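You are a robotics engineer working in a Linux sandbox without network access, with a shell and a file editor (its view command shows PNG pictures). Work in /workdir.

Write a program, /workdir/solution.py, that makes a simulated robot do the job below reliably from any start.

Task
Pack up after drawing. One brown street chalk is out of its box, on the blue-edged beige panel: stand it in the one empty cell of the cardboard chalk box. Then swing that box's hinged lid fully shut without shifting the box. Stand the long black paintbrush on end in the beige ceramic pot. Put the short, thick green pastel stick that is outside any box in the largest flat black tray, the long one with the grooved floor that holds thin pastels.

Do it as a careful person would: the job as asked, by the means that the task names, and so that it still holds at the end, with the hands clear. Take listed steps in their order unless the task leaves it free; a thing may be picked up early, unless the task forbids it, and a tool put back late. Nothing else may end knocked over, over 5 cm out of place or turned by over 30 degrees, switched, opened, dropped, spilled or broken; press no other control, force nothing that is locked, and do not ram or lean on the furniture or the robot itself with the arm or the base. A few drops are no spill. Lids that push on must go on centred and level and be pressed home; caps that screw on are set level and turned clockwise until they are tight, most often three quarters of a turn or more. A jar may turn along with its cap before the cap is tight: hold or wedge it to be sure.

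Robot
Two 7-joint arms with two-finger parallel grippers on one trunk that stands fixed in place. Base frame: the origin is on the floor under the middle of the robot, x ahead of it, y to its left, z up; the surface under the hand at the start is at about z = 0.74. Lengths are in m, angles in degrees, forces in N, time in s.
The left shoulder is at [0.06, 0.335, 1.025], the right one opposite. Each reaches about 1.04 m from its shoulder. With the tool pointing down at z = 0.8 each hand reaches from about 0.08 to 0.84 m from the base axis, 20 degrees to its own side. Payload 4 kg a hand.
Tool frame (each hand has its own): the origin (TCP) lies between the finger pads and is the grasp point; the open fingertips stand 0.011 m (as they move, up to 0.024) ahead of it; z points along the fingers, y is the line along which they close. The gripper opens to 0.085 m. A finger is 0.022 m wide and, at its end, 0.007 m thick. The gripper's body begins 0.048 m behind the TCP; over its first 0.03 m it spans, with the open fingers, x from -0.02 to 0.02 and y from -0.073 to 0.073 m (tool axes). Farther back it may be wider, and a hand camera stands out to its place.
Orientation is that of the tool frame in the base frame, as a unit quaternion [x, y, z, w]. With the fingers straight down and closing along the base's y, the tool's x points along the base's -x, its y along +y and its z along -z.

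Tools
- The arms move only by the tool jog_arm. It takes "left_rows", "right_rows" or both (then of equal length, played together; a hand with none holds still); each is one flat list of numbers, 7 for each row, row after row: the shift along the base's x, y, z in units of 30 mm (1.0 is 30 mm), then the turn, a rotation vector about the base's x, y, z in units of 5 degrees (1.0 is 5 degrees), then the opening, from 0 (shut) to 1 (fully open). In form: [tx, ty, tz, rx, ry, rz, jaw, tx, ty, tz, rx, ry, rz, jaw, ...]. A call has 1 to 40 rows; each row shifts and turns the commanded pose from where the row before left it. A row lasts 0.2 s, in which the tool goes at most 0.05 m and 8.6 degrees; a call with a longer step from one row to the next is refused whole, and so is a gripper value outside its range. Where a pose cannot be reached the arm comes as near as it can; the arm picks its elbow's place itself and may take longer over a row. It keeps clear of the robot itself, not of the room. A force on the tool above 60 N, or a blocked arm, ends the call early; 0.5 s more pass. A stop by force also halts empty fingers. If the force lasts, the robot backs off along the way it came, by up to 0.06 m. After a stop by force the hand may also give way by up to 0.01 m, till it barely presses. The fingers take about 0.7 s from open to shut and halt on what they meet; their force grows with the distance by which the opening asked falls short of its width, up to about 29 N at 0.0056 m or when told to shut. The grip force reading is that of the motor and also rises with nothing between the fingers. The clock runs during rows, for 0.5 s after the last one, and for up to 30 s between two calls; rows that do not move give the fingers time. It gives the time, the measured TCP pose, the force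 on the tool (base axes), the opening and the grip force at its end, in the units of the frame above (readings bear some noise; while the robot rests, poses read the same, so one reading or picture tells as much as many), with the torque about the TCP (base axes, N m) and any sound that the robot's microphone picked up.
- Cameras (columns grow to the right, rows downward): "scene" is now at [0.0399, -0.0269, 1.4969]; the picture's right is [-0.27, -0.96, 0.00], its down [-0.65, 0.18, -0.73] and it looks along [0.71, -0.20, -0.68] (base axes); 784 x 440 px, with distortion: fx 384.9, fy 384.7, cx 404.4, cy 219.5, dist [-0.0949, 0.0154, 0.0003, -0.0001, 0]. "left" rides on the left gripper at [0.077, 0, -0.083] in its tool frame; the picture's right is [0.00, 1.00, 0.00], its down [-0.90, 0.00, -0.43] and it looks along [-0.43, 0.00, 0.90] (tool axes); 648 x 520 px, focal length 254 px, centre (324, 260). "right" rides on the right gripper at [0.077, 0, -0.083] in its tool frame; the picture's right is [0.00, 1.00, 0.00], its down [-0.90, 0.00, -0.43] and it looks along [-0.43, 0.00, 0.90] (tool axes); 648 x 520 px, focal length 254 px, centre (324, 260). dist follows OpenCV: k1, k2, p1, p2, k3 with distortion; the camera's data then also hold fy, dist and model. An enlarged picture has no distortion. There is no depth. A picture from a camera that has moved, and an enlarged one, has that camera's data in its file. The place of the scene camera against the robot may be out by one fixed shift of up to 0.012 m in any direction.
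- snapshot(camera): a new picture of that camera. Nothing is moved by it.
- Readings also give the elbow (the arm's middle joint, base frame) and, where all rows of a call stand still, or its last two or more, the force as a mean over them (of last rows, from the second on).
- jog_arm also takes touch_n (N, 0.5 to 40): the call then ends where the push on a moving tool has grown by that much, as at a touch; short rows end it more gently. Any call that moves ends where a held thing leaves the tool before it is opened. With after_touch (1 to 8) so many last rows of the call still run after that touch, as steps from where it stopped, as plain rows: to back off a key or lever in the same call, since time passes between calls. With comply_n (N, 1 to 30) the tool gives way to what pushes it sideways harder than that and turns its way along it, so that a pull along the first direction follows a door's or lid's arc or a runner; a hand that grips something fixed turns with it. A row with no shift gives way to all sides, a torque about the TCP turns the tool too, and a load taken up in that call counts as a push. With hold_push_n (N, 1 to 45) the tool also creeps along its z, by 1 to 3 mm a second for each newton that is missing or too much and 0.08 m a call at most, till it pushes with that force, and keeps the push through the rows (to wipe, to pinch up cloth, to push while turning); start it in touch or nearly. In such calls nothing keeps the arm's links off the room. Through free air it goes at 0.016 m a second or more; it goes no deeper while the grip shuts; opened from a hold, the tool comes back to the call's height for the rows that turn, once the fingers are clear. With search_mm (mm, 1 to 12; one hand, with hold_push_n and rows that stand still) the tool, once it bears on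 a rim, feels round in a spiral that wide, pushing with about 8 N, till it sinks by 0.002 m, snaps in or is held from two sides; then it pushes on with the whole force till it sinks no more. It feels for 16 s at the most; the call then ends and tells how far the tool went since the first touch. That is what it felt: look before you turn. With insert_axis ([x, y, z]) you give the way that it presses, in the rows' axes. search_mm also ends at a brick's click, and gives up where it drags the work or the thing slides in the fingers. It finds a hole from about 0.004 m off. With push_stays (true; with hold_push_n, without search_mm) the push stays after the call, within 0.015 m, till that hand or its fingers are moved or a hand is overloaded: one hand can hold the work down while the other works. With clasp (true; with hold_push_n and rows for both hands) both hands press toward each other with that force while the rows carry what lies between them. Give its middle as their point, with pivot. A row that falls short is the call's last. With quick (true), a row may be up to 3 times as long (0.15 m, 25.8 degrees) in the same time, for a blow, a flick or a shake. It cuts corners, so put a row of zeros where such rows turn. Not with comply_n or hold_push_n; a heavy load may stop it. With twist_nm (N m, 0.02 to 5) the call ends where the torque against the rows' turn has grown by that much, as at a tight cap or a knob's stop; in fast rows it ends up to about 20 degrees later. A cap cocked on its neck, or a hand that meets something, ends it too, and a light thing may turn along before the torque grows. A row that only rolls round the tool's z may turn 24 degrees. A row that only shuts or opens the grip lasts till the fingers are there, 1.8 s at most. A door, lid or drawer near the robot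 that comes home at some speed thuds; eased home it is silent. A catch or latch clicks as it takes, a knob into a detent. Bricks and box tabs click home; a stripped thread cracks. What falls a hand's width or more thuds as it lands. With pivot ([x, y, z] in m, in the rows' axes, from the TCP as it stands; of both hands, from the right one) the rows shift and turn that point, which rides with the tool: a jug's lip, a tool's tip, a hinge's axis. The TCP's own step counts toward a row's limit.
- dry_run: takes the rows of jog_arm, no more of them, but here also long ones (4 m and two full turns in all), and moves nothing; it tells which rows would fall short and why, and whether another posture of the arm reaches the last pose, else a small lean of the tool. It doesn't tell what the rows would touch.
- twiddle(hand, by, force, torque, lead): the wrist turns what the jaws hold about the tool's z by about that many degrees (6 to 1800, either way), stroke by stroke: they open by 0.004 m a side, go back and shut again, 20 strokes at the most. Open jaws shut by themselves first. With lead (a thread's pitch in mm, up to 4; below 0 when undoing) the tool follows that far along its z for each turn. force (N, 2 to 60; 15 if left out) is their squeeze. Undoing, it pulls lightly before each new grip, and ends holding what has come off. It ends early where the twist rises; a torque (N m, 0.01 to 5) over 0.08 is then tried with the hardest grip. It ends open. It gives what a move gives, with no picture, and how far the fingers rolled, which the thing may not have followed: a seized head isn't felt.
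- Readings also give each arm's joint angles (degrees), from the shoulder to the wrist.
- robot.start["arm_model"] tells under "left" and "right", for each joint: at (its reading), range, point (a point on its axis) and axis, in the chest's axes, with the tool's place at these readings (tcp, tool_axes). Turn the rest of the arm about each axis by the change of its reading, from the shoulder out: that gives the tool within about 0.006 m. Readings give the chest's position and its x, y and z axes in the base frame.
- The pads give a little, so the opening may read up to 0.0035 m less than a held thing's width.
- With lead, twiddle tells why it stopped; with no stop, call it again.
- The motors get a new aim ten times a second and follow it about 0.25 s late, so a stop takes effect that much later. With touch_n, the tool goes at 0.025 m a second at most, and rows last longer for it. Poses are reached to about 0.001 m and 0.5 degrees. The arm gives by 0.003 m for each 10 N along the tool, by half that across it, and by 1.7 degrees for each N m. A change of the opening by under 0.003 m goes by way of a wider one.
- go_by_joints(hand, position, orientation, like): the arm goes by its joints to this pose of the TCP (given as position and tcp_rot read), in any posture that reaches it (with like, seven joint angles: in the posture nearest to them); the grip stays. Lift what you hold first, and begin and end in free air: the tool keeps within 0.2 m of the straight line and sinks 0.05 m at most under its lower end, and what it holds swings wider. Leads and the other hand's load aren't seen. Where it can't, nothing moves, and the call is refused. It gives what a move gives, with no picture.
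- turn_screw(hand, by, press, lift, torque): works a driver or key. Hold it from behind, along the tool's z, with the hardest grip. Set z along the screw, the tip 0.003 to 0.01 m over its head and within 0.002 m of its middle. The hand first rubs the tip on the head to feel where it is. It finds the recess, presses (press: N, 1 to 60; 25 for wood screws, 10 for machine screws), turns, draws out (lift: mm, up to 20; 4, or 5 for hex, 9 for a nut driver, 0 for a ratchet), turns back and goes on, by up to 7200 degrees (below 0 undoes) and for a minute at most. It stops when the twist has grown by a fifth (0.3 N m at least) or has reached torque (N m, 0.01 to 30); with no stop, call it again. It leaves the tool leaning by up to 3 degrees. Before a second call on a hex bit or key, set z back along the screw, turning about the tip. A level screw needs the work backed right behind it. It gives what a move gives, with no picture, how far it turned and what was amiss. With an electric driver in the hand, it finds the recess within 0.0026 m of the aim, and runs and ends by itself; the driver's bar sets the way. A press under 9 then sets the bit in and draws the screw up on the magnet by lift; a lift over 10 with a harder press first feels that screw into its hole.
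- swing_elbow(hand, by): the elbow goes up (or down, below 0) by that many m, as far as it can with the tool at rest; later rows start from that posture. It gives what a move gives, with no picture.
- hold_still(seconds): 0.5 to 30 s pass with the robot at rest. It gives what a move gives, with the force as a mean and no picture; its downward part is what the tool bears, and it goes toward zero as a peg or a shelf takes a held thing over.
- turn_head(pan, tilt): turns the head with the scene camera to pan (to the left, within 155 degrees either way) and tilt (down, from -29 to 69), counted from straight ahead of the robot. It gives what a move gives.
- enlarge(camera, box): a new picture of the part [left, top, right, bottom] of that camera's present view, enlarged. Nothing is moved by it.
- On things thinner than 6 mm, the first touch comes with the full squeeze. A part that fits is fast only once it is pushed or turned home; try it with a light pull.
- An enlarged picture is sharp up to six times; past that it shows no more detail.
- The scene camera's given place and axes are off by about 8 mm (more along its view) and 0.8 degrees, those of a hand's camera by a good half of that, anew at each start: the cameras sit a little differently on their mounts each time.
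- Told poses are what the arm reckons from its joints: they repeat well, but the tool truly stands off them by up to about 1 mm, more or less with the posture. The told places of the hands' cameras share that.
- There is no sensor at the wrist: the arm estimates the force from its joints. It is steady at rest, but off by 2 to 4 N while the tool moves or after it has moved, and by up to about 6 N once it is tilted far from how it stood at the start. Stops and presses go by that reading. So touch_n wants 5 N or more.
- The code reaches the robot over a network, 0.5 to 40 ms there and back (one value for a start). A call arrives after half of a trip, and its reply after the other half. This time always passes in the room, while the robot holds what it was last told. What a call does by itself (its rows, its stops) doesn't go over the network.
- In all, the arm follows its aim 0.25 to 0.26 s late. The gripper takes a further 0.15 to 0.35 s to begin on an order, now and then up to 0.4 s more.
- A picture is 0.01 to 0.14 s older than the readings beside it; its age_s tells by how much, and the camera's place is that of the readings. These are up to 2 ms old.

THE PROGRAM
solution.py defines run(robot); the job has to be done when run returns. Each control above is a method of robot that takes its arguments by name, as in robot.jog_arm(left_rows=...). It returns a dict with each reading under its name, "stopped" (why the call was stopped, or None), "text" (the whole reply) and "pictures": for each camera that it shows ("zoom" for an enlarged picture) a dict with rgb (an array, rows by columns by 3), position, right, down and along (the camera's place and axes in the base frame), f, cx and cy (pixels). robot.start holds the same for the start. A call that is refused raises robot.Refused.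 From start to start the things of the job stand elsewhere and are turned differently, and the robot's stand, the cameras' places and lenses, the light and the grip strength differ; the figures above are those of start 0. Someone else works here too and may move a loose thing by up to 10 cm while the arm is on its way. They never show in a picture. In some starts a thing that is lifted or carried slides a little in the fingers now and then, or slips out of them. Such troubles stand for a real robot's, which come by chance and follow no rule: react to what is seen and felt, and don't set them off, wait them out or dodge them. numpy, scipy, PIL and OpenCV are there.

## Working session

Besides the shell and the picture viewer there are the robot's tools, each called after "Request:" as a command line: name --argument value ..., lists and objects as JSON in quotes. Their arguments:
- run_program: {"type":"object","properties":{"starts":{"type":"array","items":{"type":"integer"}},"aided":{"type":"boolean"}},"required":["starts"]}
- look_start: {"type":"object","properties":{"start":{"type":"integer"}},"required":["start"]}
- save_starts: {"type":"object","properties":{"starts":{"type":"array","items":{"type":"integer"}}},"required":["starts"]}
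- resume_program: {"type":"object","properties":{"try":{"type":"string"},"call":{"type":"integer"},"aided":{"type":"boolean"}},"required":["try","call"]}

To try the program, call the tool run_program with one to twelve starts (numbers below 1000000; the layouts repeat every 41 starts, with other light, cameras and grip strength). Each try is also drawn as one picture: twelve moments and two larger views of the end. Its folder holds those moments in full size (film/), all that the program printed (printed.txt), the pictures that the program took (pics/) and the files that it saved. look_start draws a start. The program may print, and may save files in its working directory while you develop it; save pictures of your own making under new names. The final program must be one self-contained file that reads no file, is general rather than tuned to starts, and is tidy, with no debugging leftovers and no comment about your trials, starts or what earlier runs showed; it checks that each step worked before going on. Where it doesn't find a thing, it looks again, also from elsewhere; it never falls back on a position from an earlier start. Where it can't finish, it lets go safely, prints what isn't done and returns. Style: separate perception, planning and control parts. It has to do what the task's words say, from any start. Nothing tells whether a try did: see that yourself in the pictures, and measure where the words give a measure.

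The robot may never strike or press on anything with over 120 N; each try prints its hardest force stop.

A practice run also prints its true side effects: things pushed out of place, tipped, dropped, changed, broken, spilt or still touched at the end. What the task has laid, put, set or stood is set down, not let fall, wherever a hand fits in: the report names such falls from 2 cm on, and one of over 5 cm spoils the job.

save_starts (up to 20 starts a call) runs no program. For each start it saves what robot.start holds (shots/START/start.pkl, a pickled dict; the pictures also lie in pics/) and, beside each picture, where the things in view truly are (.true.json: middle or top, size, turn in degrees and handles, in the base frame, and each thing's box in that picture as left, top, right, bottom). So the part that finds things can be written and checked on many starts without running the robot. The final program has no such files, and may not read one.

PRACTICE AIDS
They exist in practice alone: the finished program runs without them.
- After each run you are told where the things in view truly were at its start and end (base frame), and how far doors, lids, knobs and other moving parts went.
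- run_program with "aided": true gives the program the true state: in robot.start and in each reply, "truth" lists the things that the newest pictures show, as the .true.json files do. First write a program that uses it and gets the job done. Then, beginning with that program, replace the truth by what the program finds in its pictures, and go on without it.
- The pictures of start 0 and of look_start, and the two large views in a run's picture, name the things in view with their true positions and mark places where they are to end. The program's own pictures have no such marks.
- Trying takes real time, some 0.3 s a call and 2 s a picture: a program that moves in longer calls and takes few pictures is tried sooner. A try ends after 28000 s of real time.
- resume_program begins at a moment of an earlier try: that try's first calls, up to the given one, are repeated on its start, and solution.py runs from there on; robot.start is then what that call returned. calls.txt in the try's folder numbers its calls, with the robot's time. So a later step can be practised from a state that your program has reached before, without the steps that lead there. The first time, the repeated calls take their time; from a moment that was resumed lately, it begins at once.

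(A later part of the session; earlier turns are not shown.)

```bash
cd /workdir/dev/src; cat 40_control.py 45_eyes.py 50_task.py; cat ../aided.py ../pt.py ../build.py ../tab.py ../mont.py ../pk.py ../m.py
```

```text
# ======================================================================================
# Control
# ======================================================================================

ROW_SHIFT, ROW_TURN, ROWS_PER_CALL = 0.03, 5.0, 40
GUARD_FORCE = 8.0


class Failed(Exception):
    """A step did not work; the message tells what was seen or felt."""


class Rig:
    """The link to the robot, with its newest readings."""

    def __init__(self, robot):
        self.robot, self.readings = robot, robot.start
        chest = Pose(np.array(robot.start["chest position"]), np.array(robot.start["chest axes"]).T)
        self.left, self.right = (Arm(self, side, Chain(robot.start["arm_model"][side], chest)) for side in ("left", "right"))
        self.arms = (self.left, self.right)

    def command(self, name, **arguments):
        """Runs one control and tells why it stopped early, if it did."""
        try:
            self.readings = getattr(self.robot, name)(**arguments)
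        except self.robot.Refused as refusal:
            raise Failed(f"{name} was refused: {refusal}") from refusal
        return self.readings["stopped"]

    def wait(self, seconds):
        self.command("hold_still", seconds=seconds)

    def snapshot(self, camera):
        return View.of(self.robot.snapshot(camera=camera)["pictures"][camera])

    def enlarge(self, camera, whole, points):
        """An enlarged picture of the part of the whole view that holds the points."""
        size = np.array(whole.rgb.shape[1::-1], float)
        pixels = np.clip(whole.project(points), 0, size)
        low, high = pixels.min(0), pixels.max(0)
        half = size / 2 * np.clip(((high - low) / size).max(), 1 / 6, 1)
        middle = np.clip((low + high) / 2, half, size - half)
        box = [int(round(edge)) for edge in (*(middle - half), *(middle + half))]
        return View.of(self.robot.enlarge(camera=camera, box=box)["pictures"]["zoom"])


class Arm:
    def __init__(self, rig, side, chain):
        self.rig, self.side, self.chain = rig, side, chain
        self.jaw = min(self.width / FULL_OPENING, 1.0)

    def reading(self, name):
        return np.array(self.rig.readings[f"{self.side}_{name}"], float)

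    @property
    def pose(self):
        return Pose(self.reading("position"), Rotation.from_quat(self.reading("tcp_rot")).as_matrix())

    @property
    def joints(self):
        return self.reading("joint angles")

    @property
    def width(self):
        return float(self.reading("width"))

    def jog(self, rows, **options):
        numbers = [float(number) for row in rows for number in (*row, self.jaw)]
        return self.rig.command("jog_arm", **{f"{self.side}_rows": numbers}, **options)

    def follow(self, poses, touch=None):
        """Goes through poses, one a row. With `touch` (N) it may end at a touch, and tells whether it did."""
        options = {"touch_n": touch} if touch else {}
        poses = list(poses)
        while poses:
            rows, last = [], self.pose
            while poses and len(rows) < ROWS_PER_CALL:
                step = between(last, poses[0], 0.045, 8.0)
                rows.append([*(step[0].p - last.p) / ROW_SHIFT, *turn_vector(step[0].R @ last.R.T) / ROW_TURN])
                last = step[0] if len(step) > 1 else poses.pop(0)
            stopped = self.jog(rows, **options)
            if stopped and touch and "as much as was asked" in stopped:
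                return True
            distance, angle = self.pose.gap_to(last)
            if stopped or distance > 0.008 or angle > 4:
                raise Failed(stopped or f"the {self.side} hand fell short by {distance:.3f} m and {angle:.0f} degrees")
        return False

    def line(self, pose, step=0.03, touch=None):
        return self.follow(between(self.pose, pose, step), touch)

    def settle(self, pose, slack=0.0004, tries=4):
        """Edges the tool sideways until it stands within `slack` of the pose, as seen from above."""
        for _ in range(tries):
            miss = (pose.p - self.pose.p) * [1, 1, 0]
            if np.linalg.norm(miss) <= slack:
                break
            self.jog([[*0.7 * miss / ROW_SHIFT, 0, 0, 0]])

    def set_opening(self, opening):
        self.jaw = float(np.clip(opening / FULL_OPENING, 0, 1))
        self.jog([[0] * 6] * 4)

    def take_posture(self, pose, joints):
        stopped = self.rig.command("go_by_joints", hand=self.side, position=pose.p.tolist(),
                                   orientation=Rotation.from_matrix(pose.R).as_quat().tolist(), like=list(map(float, joints)))
        if stopped or self.pose.gap_to(pose)[0] > 0.01:
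            raise Failed(stopped or f"the {self.side} hand did not arrive")


class Eyes:
    """Takes pictures, keeps what is known of each camera's errors, and has the pictures read."""

    def __init__(self, rig):
        self.rig = rig
        self.whole = {name: View.of(picture) for name, picture in rig.readings["pictures"].items()}
        self.mounts = {arm.side: arm.pose.inverse() @ self.whole[arm.side].camera for arm in rig.arms}
        self.fixes = {name: Pose(np.zeros(3), np.eye(3)) for name in self.whole}
        self.calibration = dict.fromkeys(self.mounts, 0.0)
        self.desk = {}

    def corrected(self, name, view):
        return replace(view, camera=view.camera @ self.fixes[name], desk=self.desk.get(name))

    def scene_view(self, points):
        return self.corrected("scene", self.rig.enlarge("scene", self.corrected("scene", self.whole["scene"]), points))

    def hand_view(self, arm, points=None):
        """A picture from a hand, enlarged if points are given; wide open fingers in it help to place its camera."""
        if points is not None:
            whole = replace(self.whole[arm.side], camera=arm.pose @ self.mounts[arm.side])
            return self.corrected(arm.side, self.rig.enlarge(arm.side, self.corrected(arm.side, whole), points))
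        view = self.rig.snapshot(arm.side)
        if arm.width > FULL_OPENING - 0.001:
            fitted, share = fit_camera_to_fingers(view, arm.pose)
            if share > max(self.calibration[arm.side], 0.6):
                self.calibration[arm.side], self.fixes[arm.side] = share, view.camera.inverse() @ fitted.camera
        return self.corrected(arm.side, view)

    def chalk_at_box(self, arm, box, held):
        """Measures the held chalk against the box from the hand and from the head. Gives the box and the held chalk."""
        tool = arm.pose
        chalk = replace(held.carried(tool), length=CHALK_LENGTH - 0.0025)
        points = np.vstack([box.corners(0.008), chalk.surface()])
        blockers = [chalk, *finger_blockers(tool, arm.width)]
        near, box, share = fit_box(self.hand_view(arm, points), box, [0.001] * 3 + [0.3] * 3, blockers=blockers)
        far = self.scene_view(points)
        rough = find_open_box(far, Grid.around(box.middle, 0.12, 0.0012))
        far, seen, share2 = fit_box(far, replace(box, pose=rough.pose), SCENE_CAMERA_SPREAD, blockers=blockers)
        far = replace(far, camera=box.pose @ seen.pose.inverse() @ far.camera)
        chalk, share3 = fit_rod([near, far], chalk, chalk_brown, [0.003] * 3 + [3] * 3 + [0.0005, 0.0002])
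        held = replace(chalk.carried(tool.inverse()), length=CHALK_LENGTH, radius=CHALK_RADIUS)
        print('hover', np.round([share, share2, share3], 2), held.centre * 1000, held.axis, box.cell_point(0), heading_of(box.back).round(2))
        return box, held


# ======================================================================================
# The task
# ======================================================================================

class Job:
    def __init__(self, rig, eyes):
        self.rig, self.eyes = rig, eyes
        self.scene = None

    def router(self, arm):
        return Router(arm.chain, Relief(self.scene.box, self.scene.columns()))

    def arms_for(self, point):
        return sorted(self.rig.arms, key=lambda arm: np.linalg.norm(point - arm.chain.shoulder))

    def travel(self, arm, waypoints, body):
        found = self.router(arm).route(arm.joints, arm.pose, waypoints, body)
        if found is None:
            raise Failed(f"no clear way for the {arm.side} hand")
        arm.follow(found[0])

    def carry(self, arm, goal, held):
        body = np.vstack([hand_points(arm.width), load_points(held)])
        found = self.router(arm).carry(arm.joints, arm.pose, goal, body, self.scene.spots_to_shun())
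        if found is None:
            raise Failed(f"no clear way for the {arm.side} hand and its load")
        arm.follow(found[0])

    def rise(self, arm):
        if arm.pose.p[2] < ENTRY_Z - 0.01:
            start = arm.pose
            arm.follow([arm.chain.drawn_in(pose, max(EASY_REACH, arm.chain.reach(start) - (pose.p[2] - start.p[2]) / 5))
                        for pose in between(start, start.raised(ENTRY_Z - start.p[2]))])

    def park(self, arm):
        side = np.sign(arm.chain.shoulder[1])
        pose = Pose(np.array([0.27, 0.42 * side, 1.15]), aim(20 * side, 90, True))
        if arm.pose.gap_to(pose)[0] > 0.02:
            self.rise(arm)
            arm.take_posture(pose, arm.chain.postures(pose)[0])

    def look_round(self):
        for arm in self.rig.arms:
            self.park(arm)
        self.scene = self.eyes.survey()

    def take(self, arm, name, plan):
        """Looks closely at a lying rod and takes it. Returns the transfer and the rod in the tool's frame."""
        router = self.router(arm)
        for _ in range(4):
            rod = getattr(self.scene, name)
            transfer = plan(rod)
            if transfer is None:
                raise Failed(f"no way to take the {name}")
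            grasp, planned = transfer.grasp, rod
            print('plan', name, grasp, transfer.entry_joints.round(), transfer.goal.p)
            body = hand_points(grasp.opening(rod))
            self.rise(arm)
            arm.set_opening(grasp.opening(rod))
            arm.take_posture(transfer.entry, transfer.entry_joints)
            for height in (0.12, 0.035):
                self.travel(arm, [router.above(grasp.pose(rod), height)], body)
                rod = self.eyes.rod(arm, name, rod)
                if rod is None:
                    raise Failed(f"the {name} is not where it was seen")
                setattr(self.scene, name, rod)
                shift, twist = grasp.pose(planned).gap_to(grasp.pose(rod))
                if shift > 0.02 or twist > 15 or not router.fits(grasp.pose(rod), body):
                    break
            else:
                arm.line(grasp.pose(rod), 0.005, GUARD_FORCE)
                self.eyes.extra(arm, 'at_' + name)
                arm.set_opening(0)
                if abs(arm.width - grasp.width(rod)) > 0.006:
                    raise Failed(f"the fingers closed to {arm.width:.4f} m on the {name}")
                return transfer, rod.carried(arm.pose.inverse())
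        raise Failed(f"the {name} does not stay in one place")

    def set_down(self, arm, goal, held):
        self.carry(arm, goal.raised(0.03), held)
        self.eyes.extra(arm, 'over_rest')
        arm.line(goal.raised(0.006), 0.012, GUARD_FORCE)
        touched = arm.line(goal.raised(-0.008), 0.0015, 5)
        print('set down', touched, arm.pose.p - goal.p)
        rod = held.carried(arm.pose)
        arm.set_opening(arm.width + 0.014)
        arm.line(arm.pose.raised(0.04), 0.012)
        return rod

    def chalk_plan(self, arm):
        box, router = self.scene.box, self.router(arm)

        def plan(rod):
            def goals(grasp):
                held = rod.carried(grasp.pose(rod).inverse())
                return [(chalk_over_cell(box, held, 0.04), 0.0)]
            return plan_transfer(router, rod, standing_grasps(), goals, lambda points: self.scene.clutter_under(points, rod))
        return plan

    def stand_chalk(self):
        scene = self.scene
        arm = self.arms_for(scene.box.middle)[0]
        router = self.router(arm)
        R = aim(heading_of(scene.box.back), 62, False)
        pose = Pose(scene.box.middle - 0.03 * scene.box.back + UP * 0.13, R)
        arm.set_opening(FULL_OPENING)
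        entry = router.entry(pose)
        arm.take_posture(entry, arm.chain.postures(entry)[0])
        self.travel(arm, [pose], hand_points(FULL_OPENING))
        scene.box = self.eyes.box(arm, scene.box)
        if self.chalk_plan(arm)(scene.chalk) is None:
            rests = chalk_rests(scene, router)
            transfer, held = self.take(arm, "chalk", lambda rod: plan_transfer(
                router, rod, fetching_grasps(rod), lambda grasp: lay_down_poses(grasp, rod, rests), lambda points: 0.0))
            scene.chalk = self.set_down(arm, transfer.goal, held)
            scene.chalk = self.eyes.rod(arm, "chalk", scene.chalk)
        transfer, held = self.take(arm, "chalk", self.chalk_plan(arm))
        arm.line(arm.pose.raised(0.04), 0.02)
        self.eyes.extra(arm, 'lifted')
        self.carry(arm, chalk_over_cell(scene.box, held, 0.04), held)
        scene.box, held = self.eyes.chalk_at_box(arm, scene.box, held)
        arm.line(chalk_over_cell(scene.box, held, 0.010), 0.012)
        scene.box, held = self.eyes.chalk_at_box(arm, scene.box, held)
        self.insert(arm, scene.box, held)

    def insert(self, arm, box, held):
        def foot():
            return box.pose.inverse().apply(held.towards(UP).carried(arm.pose).at(held.length / 2)) - [*box.cell_xy(*box.empty_cell), 0]

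        def over(x, y):
            return arm.pose.moved(box.pose.R @ ([x, y, 0] - foot() * [1, 1, 0]))

        def sink(z, step):
            touched = arm.line(arm.pose.raised(z - foot()[2]), step, 5)
            print('  sink', z, touched, (foot() * 1000).round(1), arm.reading('ft_force'))
            return touched
        arm.line(chalk_over_cell(box, held, 0.004), 0.004)
        arm.settle(over(0, 0.0008)); print('  settled', (foot() * 1000).round(1))
        sink(0.807, 0.0012)
        for x, y in ((0, -0.3), (0, -1.3), (1.2, -0.3), (-1.2, -0.3), (0, 0.8)):
            arm.settle(over(x / 1000, y / 1000)); print('  settled', (foot() * 1000).round(1))
            if not sink(0.794, 0.0008):
                break
            arm.line(arm.pose.raised(0.005), 0.002)
        else:
            arm.line(arm.pose.raised(0.04), 0.01)
            raise Failed('not in')
        sink(0.755, 0.002)
        self.eyes.extra(arm, 'inserted')
        arm.set_opening(arm.width + 0.012)
        arm.line(arm.pose.raised(0.09), 0.012)
        arm.set_opening(FULL_OPENING)
        self.eyes.box(arm, box)

    def shut_lid(self):
        box = self.scene.box
        arm = self.arms_for(box.middle)[0]
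        R = aim(heading_of(box.back) + 35, 65, False)
        above, behind = (lid_path(box, R, [box.lid_angle], 0.04, radius)[0] for radius in (0.17, 0.10))
        self.rise(arm)
        arm.set_opening(0)
        entry = self.router(arm).entry(above)
        arm.take_posture(entry, arm.chain.postures(entry)[0])
        arm.line(above)
        arm.line(behind, 0.012, GUARD_FORCE)
        arm.follow(lid_path(box, R, np.arange(box.lid_angle, 6, -3.0)), GUARD_FORCE)
        touched = arm.line(lid_path(box, R, [0], 0.0)[0], 0.0008, 5)
        print('lid', touched, arm.pose.p, 'thud' in self.rig.readings['text'])
        arm.line(arm.pose.raised(0.1), 0.02)
        self.eyes.extra(arm, 'lid')

    def stand_brush(self):
        scene = self.scene
        arm = self.arms_for(scene.pot)[0]
        router = self.router(arm)
        ahead = heading_of(scene.pot - arm.chain.shoulder)

        def plan(rod):
            def goals(grasp):
                held = rod.carried(grasp.pose(rod).inverse())
                return [(brush_in_pot(scene.pot, held, ahead + extra, 0.11), abs(extra) / 40) for extra in (0, -15, 15, -30, 30)]
            return plan_transfer(router, rod, brush_grasps(), goals, lambda points: scene.clutter_under(points, rod), scene.spots_to_shun())
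        transfer, held = self.take(arm, "brush", plan)
        arm.line(arm.pose.raised(0.05), 0.02)
        self.eyes.extra(arm, 'lifted_brush')
        heading = heading_of(transfer.goal.R[:, 2])
        self.carry(arm, brush_in_pot(scene.pot, held, heading, 0.11).moved(-0.13 * level(heading)), held)
        scene.pot, held = self.eyes.brush_at_pot(arm, scene.pot, held)
        self.travel(arm, [brush_in_pot(scene.pot, held, heading, 0.11)], hand_points(arm.width))
        scene.pot, held = self.eyes.brush_at_pot(arm, scene.pot, held)
        self.travel(arm, [brush_in_pot(scene.pot, held, heading, 0.11)], hand_points(arm.width))
        arm.line(brush_in_pot(scene.pot, held, heading, 0.012), 0.005, 5)
        touched = arm.line(brush_in_pot(scene.pot, held, heading, -0.008), 0.0015, 5)
        print('brush down', touched, held.carried(arm.pose).foot_z, arm.reading('ft_force'))
        self.eyes.extra(arm, 'brush_down')
        arm.set_opening(0.03)
        arm.line(arm.pose.moved(-0.08 * arm.pose.R[:, 2]), 0.015)
        self.rig.wait(2)
        self.eyes.brush_at_pot(arm, scene.pot, held)

    def put_stick(self):
        scene = self.scene
        arm = self.arms_for(scene.tray.p)[0]
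        router = self.router(arm)
        rests = self.eyes.tray_rests(scene.tray)
        transfer, held = self.take(arm, "stick", lambda rod: plan_transfer(
            router, rod, fetching_grasps(rod), lambda grasp: lay_down_poses(grasp, rod, rests),
            lambda points: scene.clutter_under(points, rod), scene.spots_to_shun()))
        self.carry(arm, transfer.goal.raised(0.09), held)
        self.eyes.extra(arm, 'over_tray')
        self.set_down(arm, transfer.goal, held)
        self.eyes.extra(arm, 'in_tray')


import pickle
np.set_printoptions(suppress=True, precision=4, linewidth=200)
class TruthEyes(Eyes):
    def __init__(s, rig):
        Eyes.__init__(s,rig); s.n=0; s.T={}; s.sh=None; s.first=True
        robot=rig.robot
        class Spy:
            def __getattr__(self,name):
                f=getattr(robot,name)
                if name not in('snapshot','enlarge'): return f
                def g(**kw):
                    r=f(**kw); s.note(r,kw['camera']); return r
                return g
        rig.robot=Spy(); s.tag='start'; s.note(robot.start,'all')
    def note(s,r,cam):
        T=r.get('truth',[]); now={}
        for t in T:
            if t['name']=='slotted pastel tray': s.sh=np.array(t['top'])-[0.938,-0.541,0.752]
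        if s.sh is None: s.sh=np.array([t for t in T if t['name']=='chalk box lid'][0]['pivot'])-[0.691,0.0865,0.816]
        for t in T:
            n=t['name']; c=np.array(t.get('centre',t.get('top')))
            if n=='street chalk' and t['tilt']>80 and c[2]<0.783 and np.linalg.norm((c-s.T.get('empty cell of the chalk box',{'top':[0,0,0]})['top'])[:2])>0.012: continue
            if n=='soft half stick' and min(np.linalg.norm((c-s.sh)[:2]-q) for q in([0.686,-0.233],[0.791,0.033]))<0.012: continue
            now.setdefault(n,t)
        s.T.update(now); s.now=now
        for k,p in r['pictures'].items():
            p=dict(p); p['png']=cv2.imencode('.png',p.pop('rgb')[...,::-1])[1]
            name=f"{s.n:02d}_{s.tag}_{cam if cam!='all' else k}{'Z' if k=='zoom' else ''}"; s.n+=1
            pickle.dump(dict(pic=p,now=now,T=dict(s.T),all=T,sh=s.sh,state={k:v for k,v in s.rig.readings.items() if k not in('pictures','truth','text')}),open(name+'.pkl','wb'))
    def mk(s,name):
        n,L,r={'chalk':('street chalk',CHALK_LENGTH,CHALK_RADIUS),'brush':('bristle brush',.22,.006),'stick':('soft half stick',.038,.007)}[name]
        t=s.T[n]; c=np.array(t['centre']); c[2]=t['foot_top_z'][0]+r
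        return Rod(c,level(t['yaw']),L,r)
    def mkbox(s):
        e=s.T['empty cell of the chalk box']; R=turn(UP*e['yaw']); b=Box(Pose(np.zeros(3),R),s.T['chalk box lid']['now'],(1,0))
        c=np.array(e['top']); nom=np.array([0.6412,0.1780,0])+np.round(s.sh/0.0177)*0.01768*[1,1,0]
        if np.linalg.norm((c-nom)[:2])<0.0012: c=nom
        b.pose.p=(c-b.cell_point(0))*[1,1,0]; return b
    def cube(s,p,r): return np.array(p)+r*np.array(list(itertools.product((-1,1),repeat=3)))
    def survey(s):
        s.tag='survey'
        first=s.first; s.first=False
        if first: s.rig.command('turn_head',pan=-12,tilt=43); s.whole['scene']=s.rig.snapshot('scene')
        v=s.scene_view(np.array([[0.33,0,0.74],[0.75,0.5,0.74],[1.15,0.3,0.8],[1.1,-0.65,0.75],[0.55,-0.45,0.75]]))
        sh=s.sh*[1,1,0]; s.desk['scene']=np.median(v.sample(Grid.over(.68,.85,.28,.36,.004).points(.74)+sh),(0,1))
        if first:
            for p in ([0.78,0.12,0.78],[0.58,-0.08,0.76],[0.92,-0.36,0.78]):
                s.tag='tile'; s.scene_view(s.cube(p+sh,0.15)*[1,1,0.3]+[0,0,0.54])
        sc=Scene(s.mkbox(),s.mk('chalk'),s.mk('brush'),s.mk('stick'),np.array(s.T['pencil pot']['centre']),Pose(np.array([0.938,-0.541,0.752])+sh,turn(UP*-135)),np.array([0.83,-0.19,0.77])+sh,np.array([0.601,-0.297,0.8])+sh)
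        P=DESK_GRID.points(DESK_Z)-sh; u=(P[...,0]+P[...,1])/2**.5; v=(P[...,0]-P[...,1])/2**.5
        sc.clutter=(v<0.184)|(u<0.2)|(v>0.85)|((abs(u-0.765)<0.13)&(abs(v-0.575)<0.1))|((abs(u-0.55)<0.08)&(abs(v-0.37)<0.07))
        s.log('survey'); return sc
    def log(s,tag,arm=None):
        out=[]; e=s.now.get('empty cell of the chalk box')
        if e and tag in('survey','box','hover'): out.append(f"cell {e['top']} {e['yaw']}")
        for n in('street chalk','bristle brush','soft half stick','pencil pot'):
            t=s.now.get(n)
            if t and (arm is None or np.linalg.norm(np.array(t['centre'])-arm.pose.p)<0.2):
                out.append(f"{n.split()[-1]} {t['centre']} y{t['yaw']} t{t['tilt']}"+('' if arm is None else f" tool{(arm.pose.inverse().apply(t['centre'])*1000).round(1)}"))
        print(f"[{s.rig.readings['t']:.0f}]",tag,'; '.join(out),'' if arm is None else f'w{arm.width}')
    def extra(s,arm,tag):
        s.tag=tag; s.hand_view(arm); s.log(tag,arm)
    def rod(s,arm,name,near):
        s.extra(arm,'rod_'+name); r=s.mk(name)
        return r if name=='brush' else r.towards(near.axis)
    def box(s,arm,near):
        s.tag='box'; v=s.hand_view(arm); s.log('box',arm); s.hand_view(arm,near.corners(0.02))
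        if arm.side not in s.desk: s.desk[arm.side]=np.median(v.sample(near.pose.apply(Grid.over(-.2,.2,-.14,-.08,.004).points(.74))),(0,1))
        return s.mkbox()
    def chalk_at_box(s,arm,box,held):
        s.tag='hover'; r=Eyes.chalk_at_box(s,arm,box,held); s.log('hover',arm); return r
    def brush_at_pot(s,arm,pot,held):
        s.tag='pot'; s.hand_view(arm); s.log('pot',arm); s.scene_view(np.vstack([s.cube(pot,0.1),held.carried(arm.pose).surface()])); s.log('pot',arm)
        return np.array(s.T['pencil pot']['centre']),held
    def tray_rests(s,tray):
        return [(Rod(np.array([0.82,-0.425,0.759])+s.sh*[1,1,0],level(-45+h),.038,.007),abs(h)/20) for h in(0,20,-20)]
def run(robot):
    rig=Rig(robot); job=Job(rig,TruthEyes(rig))
    for step in (job.stand_chalk,job.shut_lid,job.stand_brush,job.put_stick):
        try:
            job.look_round(); step()
        except Failed as e:
            print('FAILED',step.__name__,e)
            if step==job.stand_chalk and rig.left.jaw==0 and rig.left.width>0.01:
                job.rise(rig.left); return
            for a in rig.arms: a.set_opening(0.085)
    job.look_round()
import sys,glob,time; sys.path.insert(0,'/workdir/dev')
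import build; globals().update({k:v for k,v in vars(build).items() if not k.startswith('__')})
from pk import rd; from mont import mont,save
np.set_printoptions(suppress=True,precision=4,linewidth=200)
def tbox(d):
    e=d['T']['empty cell of the chalk box']; b=Box(Pose(np.zeros(3),turn(UP*e['yaw'])),d['T']['chalk box lid']['now'],(1,0))
    c=np.array(e['top']); nom=np.array([0.6412,0.1780,0])+np.round(d['sh']/0.0177)*0.01768*[1,1,0]
    if np.linalg.norm((c-nom)[:2])<0.0012: c=nom
    b.pose.p=(c-b.cell_point(0))*[1,1,0]; return b
def tool(d,side): return Pose(np.array(d['state'][side+'_position']),Rotation.from_quat(d['state'][side+'_tcp_rot']).as_matrix())
def dots(im,pix,col,k=1,r=1.2):
    for u,v in pix:
        if abs(u)<5000 and abs(v)<5000: cv2.circle(im,(int(round(((u+.5)*k-.5)*16)),int(round(((v+.5)*k-.5)*16))),int(r*16),col,-1,cv2.LINE_AA,4)
def big(v,k): return cv2.resize(v.rgb,None,fx=k,fy=k,interpolation=cv2.INTER_CUBIC)
def files(pat): return sorted(glob.glob('/workdir/runs/'+pat+'.pkl'))
import glob,sys
def build(extra=()):
    parts=[open(f).read() for f in sorted(glob.glob('/workdir/dev/src/*.py'))]+[open(f).read() for f in extra]
    return ''.join(parts)
if __name__=='__main__':
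    open('/workdir/solution.py','w').write(build(sys.argv[1:]).rstrip('\n')+'\n')
else:
    exec(compile(build(),'sol','exec'),globals())
import json,glob,pickle,sys,os
import numpy as np
def truth(s):
    out={}
    for c in ('scene','left','right'):
        for t in json.load(open(f'/workdir/shots/{s}/pics/000_{c}.true.json'))['things']:
            n=t['name']
            if n=='street chalk' and t['tilt']>45: n='sc%s'%t['centre']
            out.setdefault(n,t)
    return out
if __name__=='__main__':
  ss=sorted(int(x) for x in os.listdir('/workdir/shots'))
  for n in ['street chalk','empty cell of the chalk box','chalk box lid','bristle brush','pencil pot','soft half stick','slotted pastel tray','electric pencil sharpener']:
    print(n)
    for s in ss:
        t=truth(s).get(n)
        print('  ',s,t and {k:v for k,v in t.items() if k not in('name','box','moves','shut_open')})
  print(set(k for s in ss for k in truth(s) if not k.startswith('sc')))
import pickle,sys,numpy as np,cv2
def load(s): return pickle.load(open(f'/workdir/shots/{s}/start.pkl','rb'))
def mont(ims,cols):
    h=max(i.shape[0] for i in ims); w=max(i.shape[1] for i in ims)
    rows=(len(ims)+cols-1)//cols
    o=np.zeros((rows*h,cols*w,3),np.uint8)
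    for k,i in enumerate(ims):
        if i.ndim==2: i=np.dstack([i]*3)
        o[k//cols*h:k//cols*h+i.shape[0],k%cols*w:k%cols*w+i.shape[1]]=i
    return o
def save(p,rgb): cv2.imwrite(p,rgb[...,::-1] if rgb.ndim==3 else rgb)
if __name__=='__main__':
    cam=sys.argv[1]; ss=[int(x) for x in sys.argv[3:]]
    ims=[]
    for s in ss:
        i=load(s)['pictures'][cam]['rgb'].copy(); cv2.putText(i,str(s),(5,25),0,0.8,(255,255,0),2); ims.append(i)
    save('/tmp/m.png',mont(ims,int(sys.argv[2])))
import pickle,sys,glob,cv2,numpy as np
def rd(p):
    d=pickle.load(open(p,'rb')); d['pic']['rgb']=np.ascontiguousarray(cv2.imdecode(d['pic'].pop('png'),1)[...,::-1]); return d
if __name__=='__main__':
    sys.path.insert(0,'/workdir/dev'); from mont import mont
    cols,W=int(sys.argv[1]),int(sys.argv[2]); ims=[]
    for p in sys.argv[3:]:
        i=rd(p)['pic']['rgb'][...,::-1]; k=W/i.shape[1]
        i=cv2.resize(i,None,fx=k,fy=k,interpolation=cv2.INTER_AREA if k<1 else cv2.INTER_CUBIC); cv2.putText(i,'/'.join(p.split('/')[-2:])[:-4],(4,14),0,0.5,(0,255,255),1); ims.append(i)
    cv2.imwrite('/tmp/m.png',mont(ims,cols))
import sys,cv2,numpy as np
sys.path.insert(0,'/workdir/dev')
from mont import mont
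cols=int(sys.argv[1]); W=int(sys.argv[2]); ims=[]
for p in sys.argv[3:]:
    i=cv2.imread(p)
    if i is None: print('missing',p); continue
    i=cv2.resize(i,None,fx=W/i.shape[1],fy=W/i.shape[1],interpolation=cv2.INTER_AREA); cv2.putText(i,p.split('/')[-1][:-4] if len(set(q.rsplit('/',1)[0] for q in sys.argv[3:]))==1 else '/'.join(p.split('/')[-2:])[:-4],(4,14),0,0.5,(0,255,255),1); ims.append(i)
cv2.imwrite('/tmp/m.png',mont(ims,cols))
```

```bash
cd /workdir/runs; for s in 1 3 4; do echo == $s; grep -v -E "sink|settled" 013_start$s/printed.txt | cut -c1-260 | tail -42; done
```

```text
== 1
plan chalk Grasp(skew=90, dip=28, camera_up=True, station=0.0, cost=1.6025) [ -5.  62.   5.  37. -66.  53.  79.] [0.8488 0.3312 0.759 ]
[45] rod_chalk chalk [0.969, 0.212, 0.761] y-135.0 t0 tool[-107.1  -13.7   70.9] w0.0852
[47] rod_chalk chalk [0.969, 0.212, 0.761] y-135.0 t0 tool[-38.7  -2.3  23.4] w0.0852
[49] at_chalk chalk [0.969, 0.212, 0.761] y-135.0 t0 tool[-1.7 -0.9  3.7] w0.0852
[54] over_rest chalk [0.85, 0.329, 0.781] y-136.0 t0 tool[-3.6 -0.1  5.5] w0.0703
set down True [ 0.0013 -0.0001 -0.0015]
[61] rod_chalk chalk [0.851, 0.329, 0.752] y-136.0 t0 tool[-39.1   0.6  23.7] w0.0844
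plan chalk Grasp(skew=180, dip=35.0, camera_up=True, station=0.027, cost=0.0) [ 25.  49.  14.  59.  47.  53. -85.] [0.6329 0.1863 0.9264]
[77] rod_chalk chalk [0.851, 0.329, 0.752] y-136.0 t0 tool[-88.1  -0.9 104.8] w0.0516
[78] rod_chalk chalk [0.851, 0.329, 0.752] y-136.0 t0 tool[-18.5   1.1  56.7] w0.0516
[81] at_chalk chalk [0.851, 0.329, 0.752] y-136.0 t0 tool[10.2 -0.8 37.1] w0.0516
[84] lifted chalk [0.851, 0.329, 0.792] y-135.0 t1 tool[11.1 -0.5 36.1] w0.0252
hover [0.94 0.98 0.67] [10.7968 -0.5541 34.2789] [-0.5655  0.0121 -0.8247] [0.6402 0.1783 0.    ] -44.88
[90] hover chalk [0.641, 0.179, 0.89] y135.0 t91 tool[11.5 -0.8 36.6]; stick [0.559, 0.181, 0.747] y80.0 t0 tool[142.9 -57.6 118.3] w0.0248
hover [0.96 0.96 0.68] [11.2372 -0.4434 34.1364] [-0.555   0.0018 -0.8318] [0.6406 0.1789 0.    ] -44.91
[92] hover chalk [0.64, 0.179, 0.858] y-124.0 t90 tool[11.5 -0.4 36.1]; stick [0.559, 0.181, 0.747] y80.0 t0 tool[121.8 -58.1  94.3] w0.0248
[106] inserted chalk [0.642, 0.178, 0.796] y-25.0 t89 tool[11.3 -0.2 36.7]; stick [0.559, 0.181, 0.747] y80.0 t0 tool[ 89.1 -56.9  43.4] w0.0248
[112] box cell [0.641, 0.178, 0.743] -135.0; chalk [0.64, 0.178, 0.778] y-68.0 t90 tool[ 72.6  -1.9 125.4]; stick [0.559, 0.181, 0.747] y80.0 t0 tool[139.1 -57.1 117.9] w0.0852
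[122] survey cell [0.641, 0.178, 0.743] -135.0; chalk [0.64, 0.178, 0.778] y-68.0 t90; brush [0.679, -0.099, 0.746] y-132.0 t0; stick [0.559, 0.181, 0.747] y80.0 t0; pot [0.986, -0.129, 0.788] y-78.0 t0 
lid True [0.6099 0.1586 0.8438] False
[152] lid chalk [0.64, 0.178, 0.778] y-70.0 t90 tool[ 46.8  23.1 161.5] w0.0
[162] survey cell [0.641, 0.178, 0.743] -135.0; chalk [0.64, 0.178, 0.778] y-70.0 t90; brush [0.679, -0.099, 0.746] y-132.0 t0; stick [0.559, 0.181, 0.747] y80.0 t0; pot [0.986, -0.129, 0.788] y-78.0 t0 
plan brush Grasp(skew=180, dip=90, camera_up=False, station=0.025, cost=0.0) [   9.   51.  -39.   36. -151.  -98.   17.] [ 1.0003 -0.1258  0.9899]
[177] rod_brush brush [0.679, -0.099, 0.746] y-132.0 t0 tool[-25.8  -0.1 139.9] w0.0379
[178] rod_brush brush [0.679, -0.099, 0.746] y-132.0 t0 tool[-25.2   0.5  54.9] w0.0379
[181] at_brush brush [0.679, -0.099, 0.746] y-132.0 t0 tool[-25.3  -0.4  19.3] w0.0379
[184] lifted_brush brush [0.679, -0.099, 0.797] y-132.0 t1 tool[-25.7  -0.3  18.9] w0.0124
[191] pot brush [0.885, -0.15, 0.96] y12.0 t73 tool[-25.8  -0.5  18.5] w0.0124
[191] pot brush [0.885, -0.15, 0.96] y12.0 t73 tool[-25.8  -0.5  18.5] w0.0124
[193] pot brush [1.011, -0.124, 0.959] y12.0 t73 tool[-26.   -0.2  19.3] w0.0124
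[193] pot brush [1.011, -0.124, 0.96] y12.0 t73 tool[-25.1  -0.2  19. ] w0.0124
brush down True 0.7434747121039272 [-1.2 -1.5  0.3]
[202] brush_down brush [1.011, -0.123, 0.85] y12.0 t72 tool[-26.1  -0.6  18.4]; pot [0.986, -0.129, 0.788] y-78.0 t0 tool[-92.9  -0.3  12.3] w0.0124
[208] pot brush [1.013, -0.122, 0.84] y13.0 t57 tool[-35.2  -1.6 104. ]; pot [0.986, -0.129, 0.788] y-78.0 t0 tool[-93.1  -0.7  92.9] w0.03
[208] pot brush [1.013, -0.122, 0.84] y13.0 t57 tool[-35.2  -1.6 104. ]; pot [0.986, -0.129, 0.788] y-78.0 t0 tool[-93.1  -0.7  92.9] w0.03
[217] survey cell [0.641, 0.178, 0.743] -135.0; chalk [0.64, 0.178, 0.778] y-70.0 t90; brush [1.013, -0.122, 0.84] y13.0 t57; stick [0.559, 0.181, 0.747] y80.0 t0; pot [0.986, -0.129, 0.788] y-78.0 t0 
plan stick Grasp(skew=270, dip=28, camera_up=True, station=0.0, cost=1.6025) [  68.   48.   -1.   66. -112.  -70.   73.] [ 0.8121 -0.4329  0.774 ]
[232] rod_stick chalk [0.64, 0.178, 0.778] y-70.0 t90 tool[-48.5 -11.2 130.4]; stick [0.559, 0.181, 0.747] y80.0 t0 tool[-113.9   -0.2   74.4] w0.064
[233] rod_stick chalk [0.64, 0.178, 0.778] y-70.0 t90 tool[ 24.6 -11.   89.6]; stick [0.559, 0.181, 0.747] y80.0 t0 tool[-40.2   0.2  32.9] w0.064
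[235] at_stick chalk [0.64, 0.178, 0.778] y-70.0 t90 tool[ 58.8 -10.7  72.3]; stick [0.559, 0.181, 0.747] y80.0 t0 tool[-6.5  0.4 16.2] w0.064
FAILED put_stick stopped in row 25 (right hand): the arm was blocked (upper arm on something outside); the commanded pose is now the measured one
[254] survey cell [0.641, 0.178, 0.743] -135.0; chalk [0.64, 0.178, 0.778] y-70.0 t90; brush [1.013, -0.122, 0.84] y13.0 t57; stick [0.816, -0.285, 0.747] y125.0 t180; pot [0.986, -0.129, 0.788] y-78.0 t0 
== 3
plan chalk Grasp(skew=102, dip=28, camera_up=True, station=0.0, cost=4.0024999999999995) [  4.  62.  12.  38. -67.  40.  68.] [0.8786 0.301  0.759 ]
[44] rod_chalk chalk [1.004, 0.177, 0.761] y-135.0 t0 tool[-105.1   -7.6   72.8] w0.0853
[45] rod_chalk chalk [1.004, 0.177, 0.761] y-135.0 t0 tool[-35.2  -2.3  24.3] w0.0853
[48] at_chalk chalk [1.004, 0.177, 0.761] y-135.0 t0 tool[-4.7 -1.1  4.6] w0.0853
[52] over_rest chalk [0.88, 0.299, 0.781] y-138.0 t1 tool[-5.   0.4  5.7] w0.0737
set down True [ 0.0006 -0.0005  0.0007]
[59] rod_chalk chalk [0.881, 0.299, 0.752] y-138.0 t0 tool[-40.9  -0.1  24.9] w0.0853
plan chalk Grasp(skew=180, dip=35.0, camera_up=True, station=0.027, cost=0.0) [ 26.  54.  15.  49.  43.  56. -80.] [0.6682 0.151  0.9264]
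[75] rod_chalk chalk [0.881, 0.299, 0.752] y-138.0 t0 tool[-87.7  -0.5 105.6] w0.0513
[76] rod_chalk chalk [0.881, 0.299, 0.752] y-138.0 t0 tool[-19.4  -1.6  56.8] w0.0513
[78] at_chalk chalk [0.881, 0.299, 0.752] y-138.0 t0 tool[11.1  2.1 34.7] w0.0513
[81] lifted chalk [0.88, 0.3, 0.792] y-139.0 t2 tool[11.6  0.7 35.5] w0.0251
hover [0.95 0.96 0.72] [11.5491  0.2345 33.1047] [-0.5687 -0.0246 -0.8222] [0.6762 0.1433 0.    ] -45.53
[87] hover cell [0.677, 0.143, 0.743] -135.0; chalk [0.677, 0.142, 0.89] y-145.0 t90 tool[12.   0.9 35.5] w0.0251
hover [0.94 0.96 0.72] [11.1145  0.4486 33.5174] [-0.5753 -0.0127 -0.8178] [0.6762 0.1433 0.    ] -45.51
[89] hover cell [0.677, 0.143, 0.743] -135.0; chalk [0.677, 0.143, 0.858] y-30.0 t89 tool[11.9  0.1 35.6] w0.0251
[103] inserted chalk [0.676, 0.143, 0.797] y-39.0 t90 tool[12.5 -0.1 35.6] w0.0251
[109] box cell [0.677, 0.143, 0.743] -135.0; chalk [0.677, 0.144, 0.778] y-73.0 t90 tool[ 74.9   2.  124.7] w0.0853
[118] survey cell [0.677, 0.143, 0.743] -135.0; chalk [0.677, 0.144, 0.778] y-73.0 t90; brush [0.714, -0.134, 0.746] y-132.0 t0; stick [0.499, -0.122, 0.747] y136.0 t0; pot [0.974, -0.132, 0.788] y-135.0 t0 
lid True [0.6452 0.1235 0.8439] False
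[151] lid chalk [0.677, 0.144, 0.778] y-76.0 t90 tool[ 44.6  24.6 161.8] w0.0
[162] survey cell [0.677, 0.143, 0.743] -135.0; chalk [0.677, 0.144, 0.778] y-76.0 t90; brush [0.714, -0.134, 0.746] y-132.0 t0; stick [0.499, -0.122, 0.747] y136.0 t0; pot [0.974, -0.132, 0.788] y-135.0 t0 
plan brush Grasp(skew=180, dip=90, camera_up=False, station=0.025, cost=0.0) [  10.   49.  -20.   35.   15.   97. -153.] [ 0.9883 -0.1288  0.9899]
[175] rod_brush brush [0.714, -0.134, 0.746] y-132.0 t0 tool[-24.9  -0.6 140.6] w0.0383
[176] rod_brush brush [0.714, -0.134, 0.746] y-132.0 t0 tool[-25.2   0.1  55.3] w0.0383
[178] at_brush brush [0.714, -0.134, 0.746] y-132.0 t0 tool[-25.7   0.5  19.2] w0.0383
[181] lifted_brush brush [0.715, -0.134, 0.797] y-132.0 t1 tool[-26.   -0.4  18.7] w0.0124
[189] pot brush [0.873, -0.154, 0.96] y13.0 t73 tool[-25.6   0.6  18.9] w0.0124
[189] pot brush [0.873, -0.154, 0.96] y13.0 t73 tool[-25.6   0.6  18.9] w0.0124
[190] pot brush [1.0, -0.127, 0.961] y12.0 t73 tool[-25.5   0.9  19.4] w0.0124
[190] pot brush [1.0, -0.127, 0.961] y12.0 t73 tool[-25.5   0.9  19.4] w0.0124
brush down True 0.7429677616259339 [ 0.   2.7 -1. ]
[200] brush_down brush [0.999, -0.127, 0.85] y13.0 t72 tool[-25.8   0.8  18.5]; pot [0.974, -0.132, 0.788] y-135.0 t0 tool[-92.5   1.   12.4] w0.0124
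[206] pot brush [1.0, -0.123, 0.839] y15.0 t57 tool[-35.   -2.8 103.8]; pot [0.974, -0.132, 0.788] y-135.0 t0 tool[-91.7   1.   92.7] w0.03
[206] pot brush [1.0, -0.123, 0.839] y15.0 t57 tool[-35.   -2.8 103.8]; pot [0.974, -0.132, 0.788] y-135.0 t0 tool[-91.7   1.   92.7] w0.03
[214] survey cell [0.677, 0.143, 0.743] -135.0; chalk [0.677, 0.144, 0.778] y-76.0 t90; brush [1.0, -0.123, 0.839] y15.0 t57; stick [0.499, -0.122, 0.747] y136.0 t0; pot [0.974, -0.132, 0.788] y-135.0 t0 
plan stick Grasp(skew=180, dip=70, camera_up=True, station=0.0, cost=0.0) [ 32.  23.  -9.  85.  25.  72. -92.] [ 0.8532 -0.4572  0.78  ]
[225] rod_stick stick [0.499, -0.122, 0.747] y136.0 t0 tool[-44.9  -0.2 134.5] w0.04
[226] rod_stick stick [0.499, -0.122, 0.747] y136.0 t0 tool[-15.5   0.9  53.3] w0.04
[228] at_stick stick [0.499, -0.122, 0.747] y136.0 t0 tool[-3.5  0.3 21.5] w0.04
FAILED put_stick no clear way for the right hand and its load
[244] survey cell [0.677, 0.143, 0.743] -135.0; chalk [0.677, 0.144, 0.778] y-76.0 t90; brush [1.0, -0.123, 0.839] y15.0 t57; stick [0.499, -0.122, 0.747] y136.0 t0; pot [0.974, -0.132, 0.788] y-135.0 t0 
== 4
[60] rod_chalk chalk [0.852, 0.328, 0.752] y-136.0 t0 tool[-38.8   0.5  26. ] w0.0853
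plan chalk Grasp(skew=180, dip=35.0, camera_up=True, station=0.027, cost=0.0) [ 22.  49.   8.  58.  53.  56. -87.] [0.6329 0.1863 0.9264]
[76] rod_chalk chalk [0.852, 0.328, 0.752] y-136.0 t0 tool[-87.2   0.7 104.8] w0.0513
[78] rod_chalk chalk [0.852, 0.328, 0.752] y-136.0 t0 tool[-18.9  -0.4  57.3] w0.0513
[80] at_chalk chalk [0.852, 0.328, 0.752] y-136.0 t0 tool[10.9  0.1 36.3] w0.0513
[84] lifted chalk [0.853, 0.329, 0.791] y-136.0 t5 tool[10.5  0.  37.8] w0.0251
hover [0.96 0.97 0.73] [10.3295 -0.0916 35.5503] [-0.5473  0.0077 -0.8369] [0.6414 0.1789 0.    ] -45.19
[90] hover chalk [0.642, 0.177, 0.889] y136.0 t92 tool[11.3 -0.5 37.3] w0.0251
hover [0.94 0.94 0.69] [10.1179 -0.0971 35.727 ] [-0.538  -0.0037 -0.8429] [0.6415 0.1787 0.    ] -45.19
[92] hover chalk [0.641, 0.178, 0.858] y-63.0 t90 tool[10.5 -0.6 37.4] w0.0251
[109] inserted chalk [0.641, 0.179, 0.798] y13.0 t90 tool[11.6 -0.8 37.5] w0.0251
[115] box cell [0.641, 0.178, 0.743] -135.0; chalk [0.641, 0.178, 0.778] y-74.0 t90 tool[ 70.5  -0.6 130.1] w0.0853
[124] survey cell [0.641, 0.178, 0.743] -135.0; chalk [0.641, 0.178, 0.778] y-74.0 t90; brush [0.518, -0.082, 0.746] y44.0 t0; stick [0.505, 0.024, 0.747] y-168.0 t0; pot [0.916, -0.235, 0.788] y133.0 t0 
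lid True [0.6102 0.1587 0.8438] True
[155] lid chalk [0.641, 0.178, 0.778] y-76.0 t90 tool[ 45.7  24.6 162. ] w0.0
[164] survey cell [0.641, 0.178, 0.743] -135.0; chalk [0.641, 0.178, 0.778] y-76.0 t90; brush [0.518, -0.082, 0.746] y44.0 t0; stick [0.505, 0.024, 0.747] y-168.0 t0; pot [0.916, -0.235, 0.788] y133.0 t0 
plan brush Grasp(skew=180, dip=90, camera_up=False, station=0.025, cost=0.0) [ 10.  39. -42.  62.  25.  87.  -2.] [ 0.9305 -0.2333  0.9899]
[171] rod_brush brush [0.518, -0.082, 0.746] y44.0 t0 tool[-24.8   0.1 139.3]; stick [0.505, 0.024, 0.747] y-168.0 t0 tool[ 39.5 -85.1 138.5] w0.0383
[173] rod_brush brush [0.57, -0.063, 0.746] y43.0 t0 tool[25.  22.2 55.6]; stick [0.505, 0.024, 0.747] y-168.0 t0 tool[ 38.8 -85.6  54. ] w0.0383
plan brush Grasp(skew=180, dip=90, camera_up=False, station=0.025, cost=0.0) [ 22.  44. -15.  46.  10.  91.  10.] [ 0.9305 -0.2333  0.9899]
[180] rod_brush brush [0.57, -0.063, 0.746] y43.0 t0 tool[-24.2   0.4 140.4]; stick [0.505, 0.024, 0.747] y-168.0 t0 tool[ -12.1 -107.5  139.2] w0.0383
[181] rod_brush brush [0.57, -0.063, 0.746] y43.0 t0 tool[-24.6  -0.2  54.8]; stick [0.505, 0.024, 0.747] y-168.0 t0 tool[ -12.4 -108.1   54.1] w0.0383
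[183] at_brush brush [0.57, -0.063, 0.746] y43.0 t0 tool[-25.6   0.4  19.5]; stick [0.505, 0.024, 0.747] y-168.0 t0 tool[ -13.5 -107.6   18.8] w0.0383
[186] lifted_brush brush [0.57, -0.064, 0.796] y44.0 t1 tool[-25.6   0.8  19.9]; stick [0.505, 0.024, 0.747] y-168.0 t0 tool[ -13.6 -107.9   68.8] w0.0124
[191] pot brush [0.814, -0.245, 0.96] y9.0 t73 tool[-25.2  -0.4  19.5] w0.0124
[191] pot brush [0.814, -0.245, 0.959] y9.0 t73 tool[-26.1  -0.4  19.8] w0.0124
[193] pot brush [0.942, -0.231, 0.961] y7.0 t73 tool[-25.3  -0.2  19.5] w0.0124
[193] pot brush [0.942, -0.231, 0.96] y8.0 t73 tool[-26.2  -0.2  19.8] w0.0124
brush down True 0.7432344219010188 [ 1.6 -2.7  2.5]
[201] brush_down brush [0.942, -0.231, 0.851] y8.0 t73 tool[-25.5   0.2  18.9]; pot [0.916, -0.235, 0.788] y133.0 t0 tool[-93.4   1.3  11.4] w0.0124
[208] pot brush [0.944, -0.232, 0.839] y5.0 t57 tool[-36.2   0.9 104.9]; pot [0.916, -0.235, 0.788] y133.0 t0 tool[-93.2   1.   92.8] w0.0297
[208] pot brush [0.944, -0.232, 0.839] y5.0 t57 tool[-36.2   0.9 104.9]; pot [0.916, -0.235, 0.788] y133.0 t0 tool[-93.2   1.   92.8] w0.0297
[216] survey cell [0.641, 0.178, 0.743] -135.0; chalk [0.641, 0.178, 0.778] y-76.0 t90; brush [0.944, -0.232, 0.839] y5.0 t57; stick [0.505, 0.024, 0.747] y-168.0 t0; pot [0.916, -0.235, 0.788] y133.0 t0 
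plan stick Grasp(skew=180, dip=70, camera_up=True, station=0.0, cost=0.0) [ 34.  25. -16.  82.  22.  59. -44.] [ 0.8172 -0.4222  0.78  ]
[224] rod_stick stick [0.505, 0.024, 0.747] y-168.0 t0 tool[-44.4  -0.4 133.6] w0.0397
[225] rod_stick stick [0.505, 0.024, 0.747] y-168.0 t0 tool[-15.3   0.1  54.2] w0.0397
[227] at_stick stick [0.505, 0.024, 0.747] y-168.0 t0 tool[-4.   0.3 21.1] w0.0397
[235] over_tray stick [0.82, -0.426, 0.848] y135.0 t0 tool[-3.8 -0.1 21.4] w0.014
[236] over_rest stick [0.82, -0.424, 0.789] y135.0 t1 tool[-4.  -0.3 21.3] w0.014
set down True [ 0.0001 -0.0002  0.0006]
[243] in_tray stick [0.822, -0.423, 0.758] y135.0 t32 tool[-17.3  -3.6  59.9] w0.0275
[248] survey cell [0.641, 0.178, 0.743] -135.0; chalk [0.641, 0.178, 0.778] y-76.0 t90; brush [0.944, -0.232, 0.839] y5.0 t57; stick [0.822, -0.423, 0.758] y135.0 t32; pot [0.916, -0.235, 0.788] y133.0 t0 
```

```bash
cd /workdir/runs; ls 013_start1 013_start1/film; tail -22 013_start1/calls.txt | cut -c1-300
```

```text
013_start1:
00_start_scene.pkl
01_start_right.pkl
02_start_left.pkl
03_survey_scene.pkl
04_survey_sceneZ.pkl
05_tile_sceneZ.pkl
06_tile_sceneZ.pkl
07_tile_sceneZ.pkl
08_box_left.pkl
09_box_leftZ.pkl
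10_rod_chalk_left.pkl
11_rod_chalk_left.pkl
12_at_chalk_left.pkl
13_over_rest_left.pkl
14_rod_chalk_left.pkl
15_rod_chalk_left.pkl
16_rod_chalk_left.pkl
17_at_chalk_left.pkl
18_lifted_left.pkl
19_hover_leftZ.pkl
20_hover_sceneZ.pkl
21_hover_leftZ.pkl
22_hover_sceneZ.pkl
23_inserted_left.pkl
24_box_left.pkl
25_box_leftZ.pkl
26_survey_sceneZ.pkl
27_lid_left.pkl
28_survey_sceneZ.pkl
29_rod_brush_right.pkl
30_rod_brush_right.pkl
31_at_brush_right.pkl
32_lifted_brush_right.pkl
33_pot_right.pkl
34_pot_sceneZ.pkl
35_pot_right.pkl
36_pot_sceneZ.pkl
37_brush_down_right.pkl
38_pot_right.pkl
39_pot_sceneZ.pkl
40_survey_sceneZ.pkl
41_rod_stick_right.pkl
42_rod_stick_right.pkl
43_at_stick_right.pkl
44_survey_sceneZ.pkl
calls.txt
film
film.png
pics
printed.txt
solution.py

013_start1/film:
00_0s.png
01_18s.png
02_32s.png
03_55s.png
04_75s.png
05_96s.png
06_108s.png
07_132s.png
08_153s.png
09_191s.png
10_217s.png
11_254s.png
98 205.9 s jog_arm
99 208.4 s hold_still
100 208.5 s snapshot
101 208.5 s enlarge
102 210.2 s jog_arm
103 216.8 s go_by_joints
104 216.8 s enlarge
105 220.8 s jog_arm
106 229.8 s go_by_joints
107 231.5 s jog_arm
108 231.6 s snapshot
109 232.8 s jog_arm
110 232.8 s snapshot
111 234.9 s jog_arm
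112 235.0 s snapshot
113 236.9 s jog_arm
114 242.8 s jog_arm
115 245.1 s jog_arm
116 248.0 s jog_arm
117 249.5 s jog_arm
118 254.2 s go_by_joints
119 254.2 s enlarge
```

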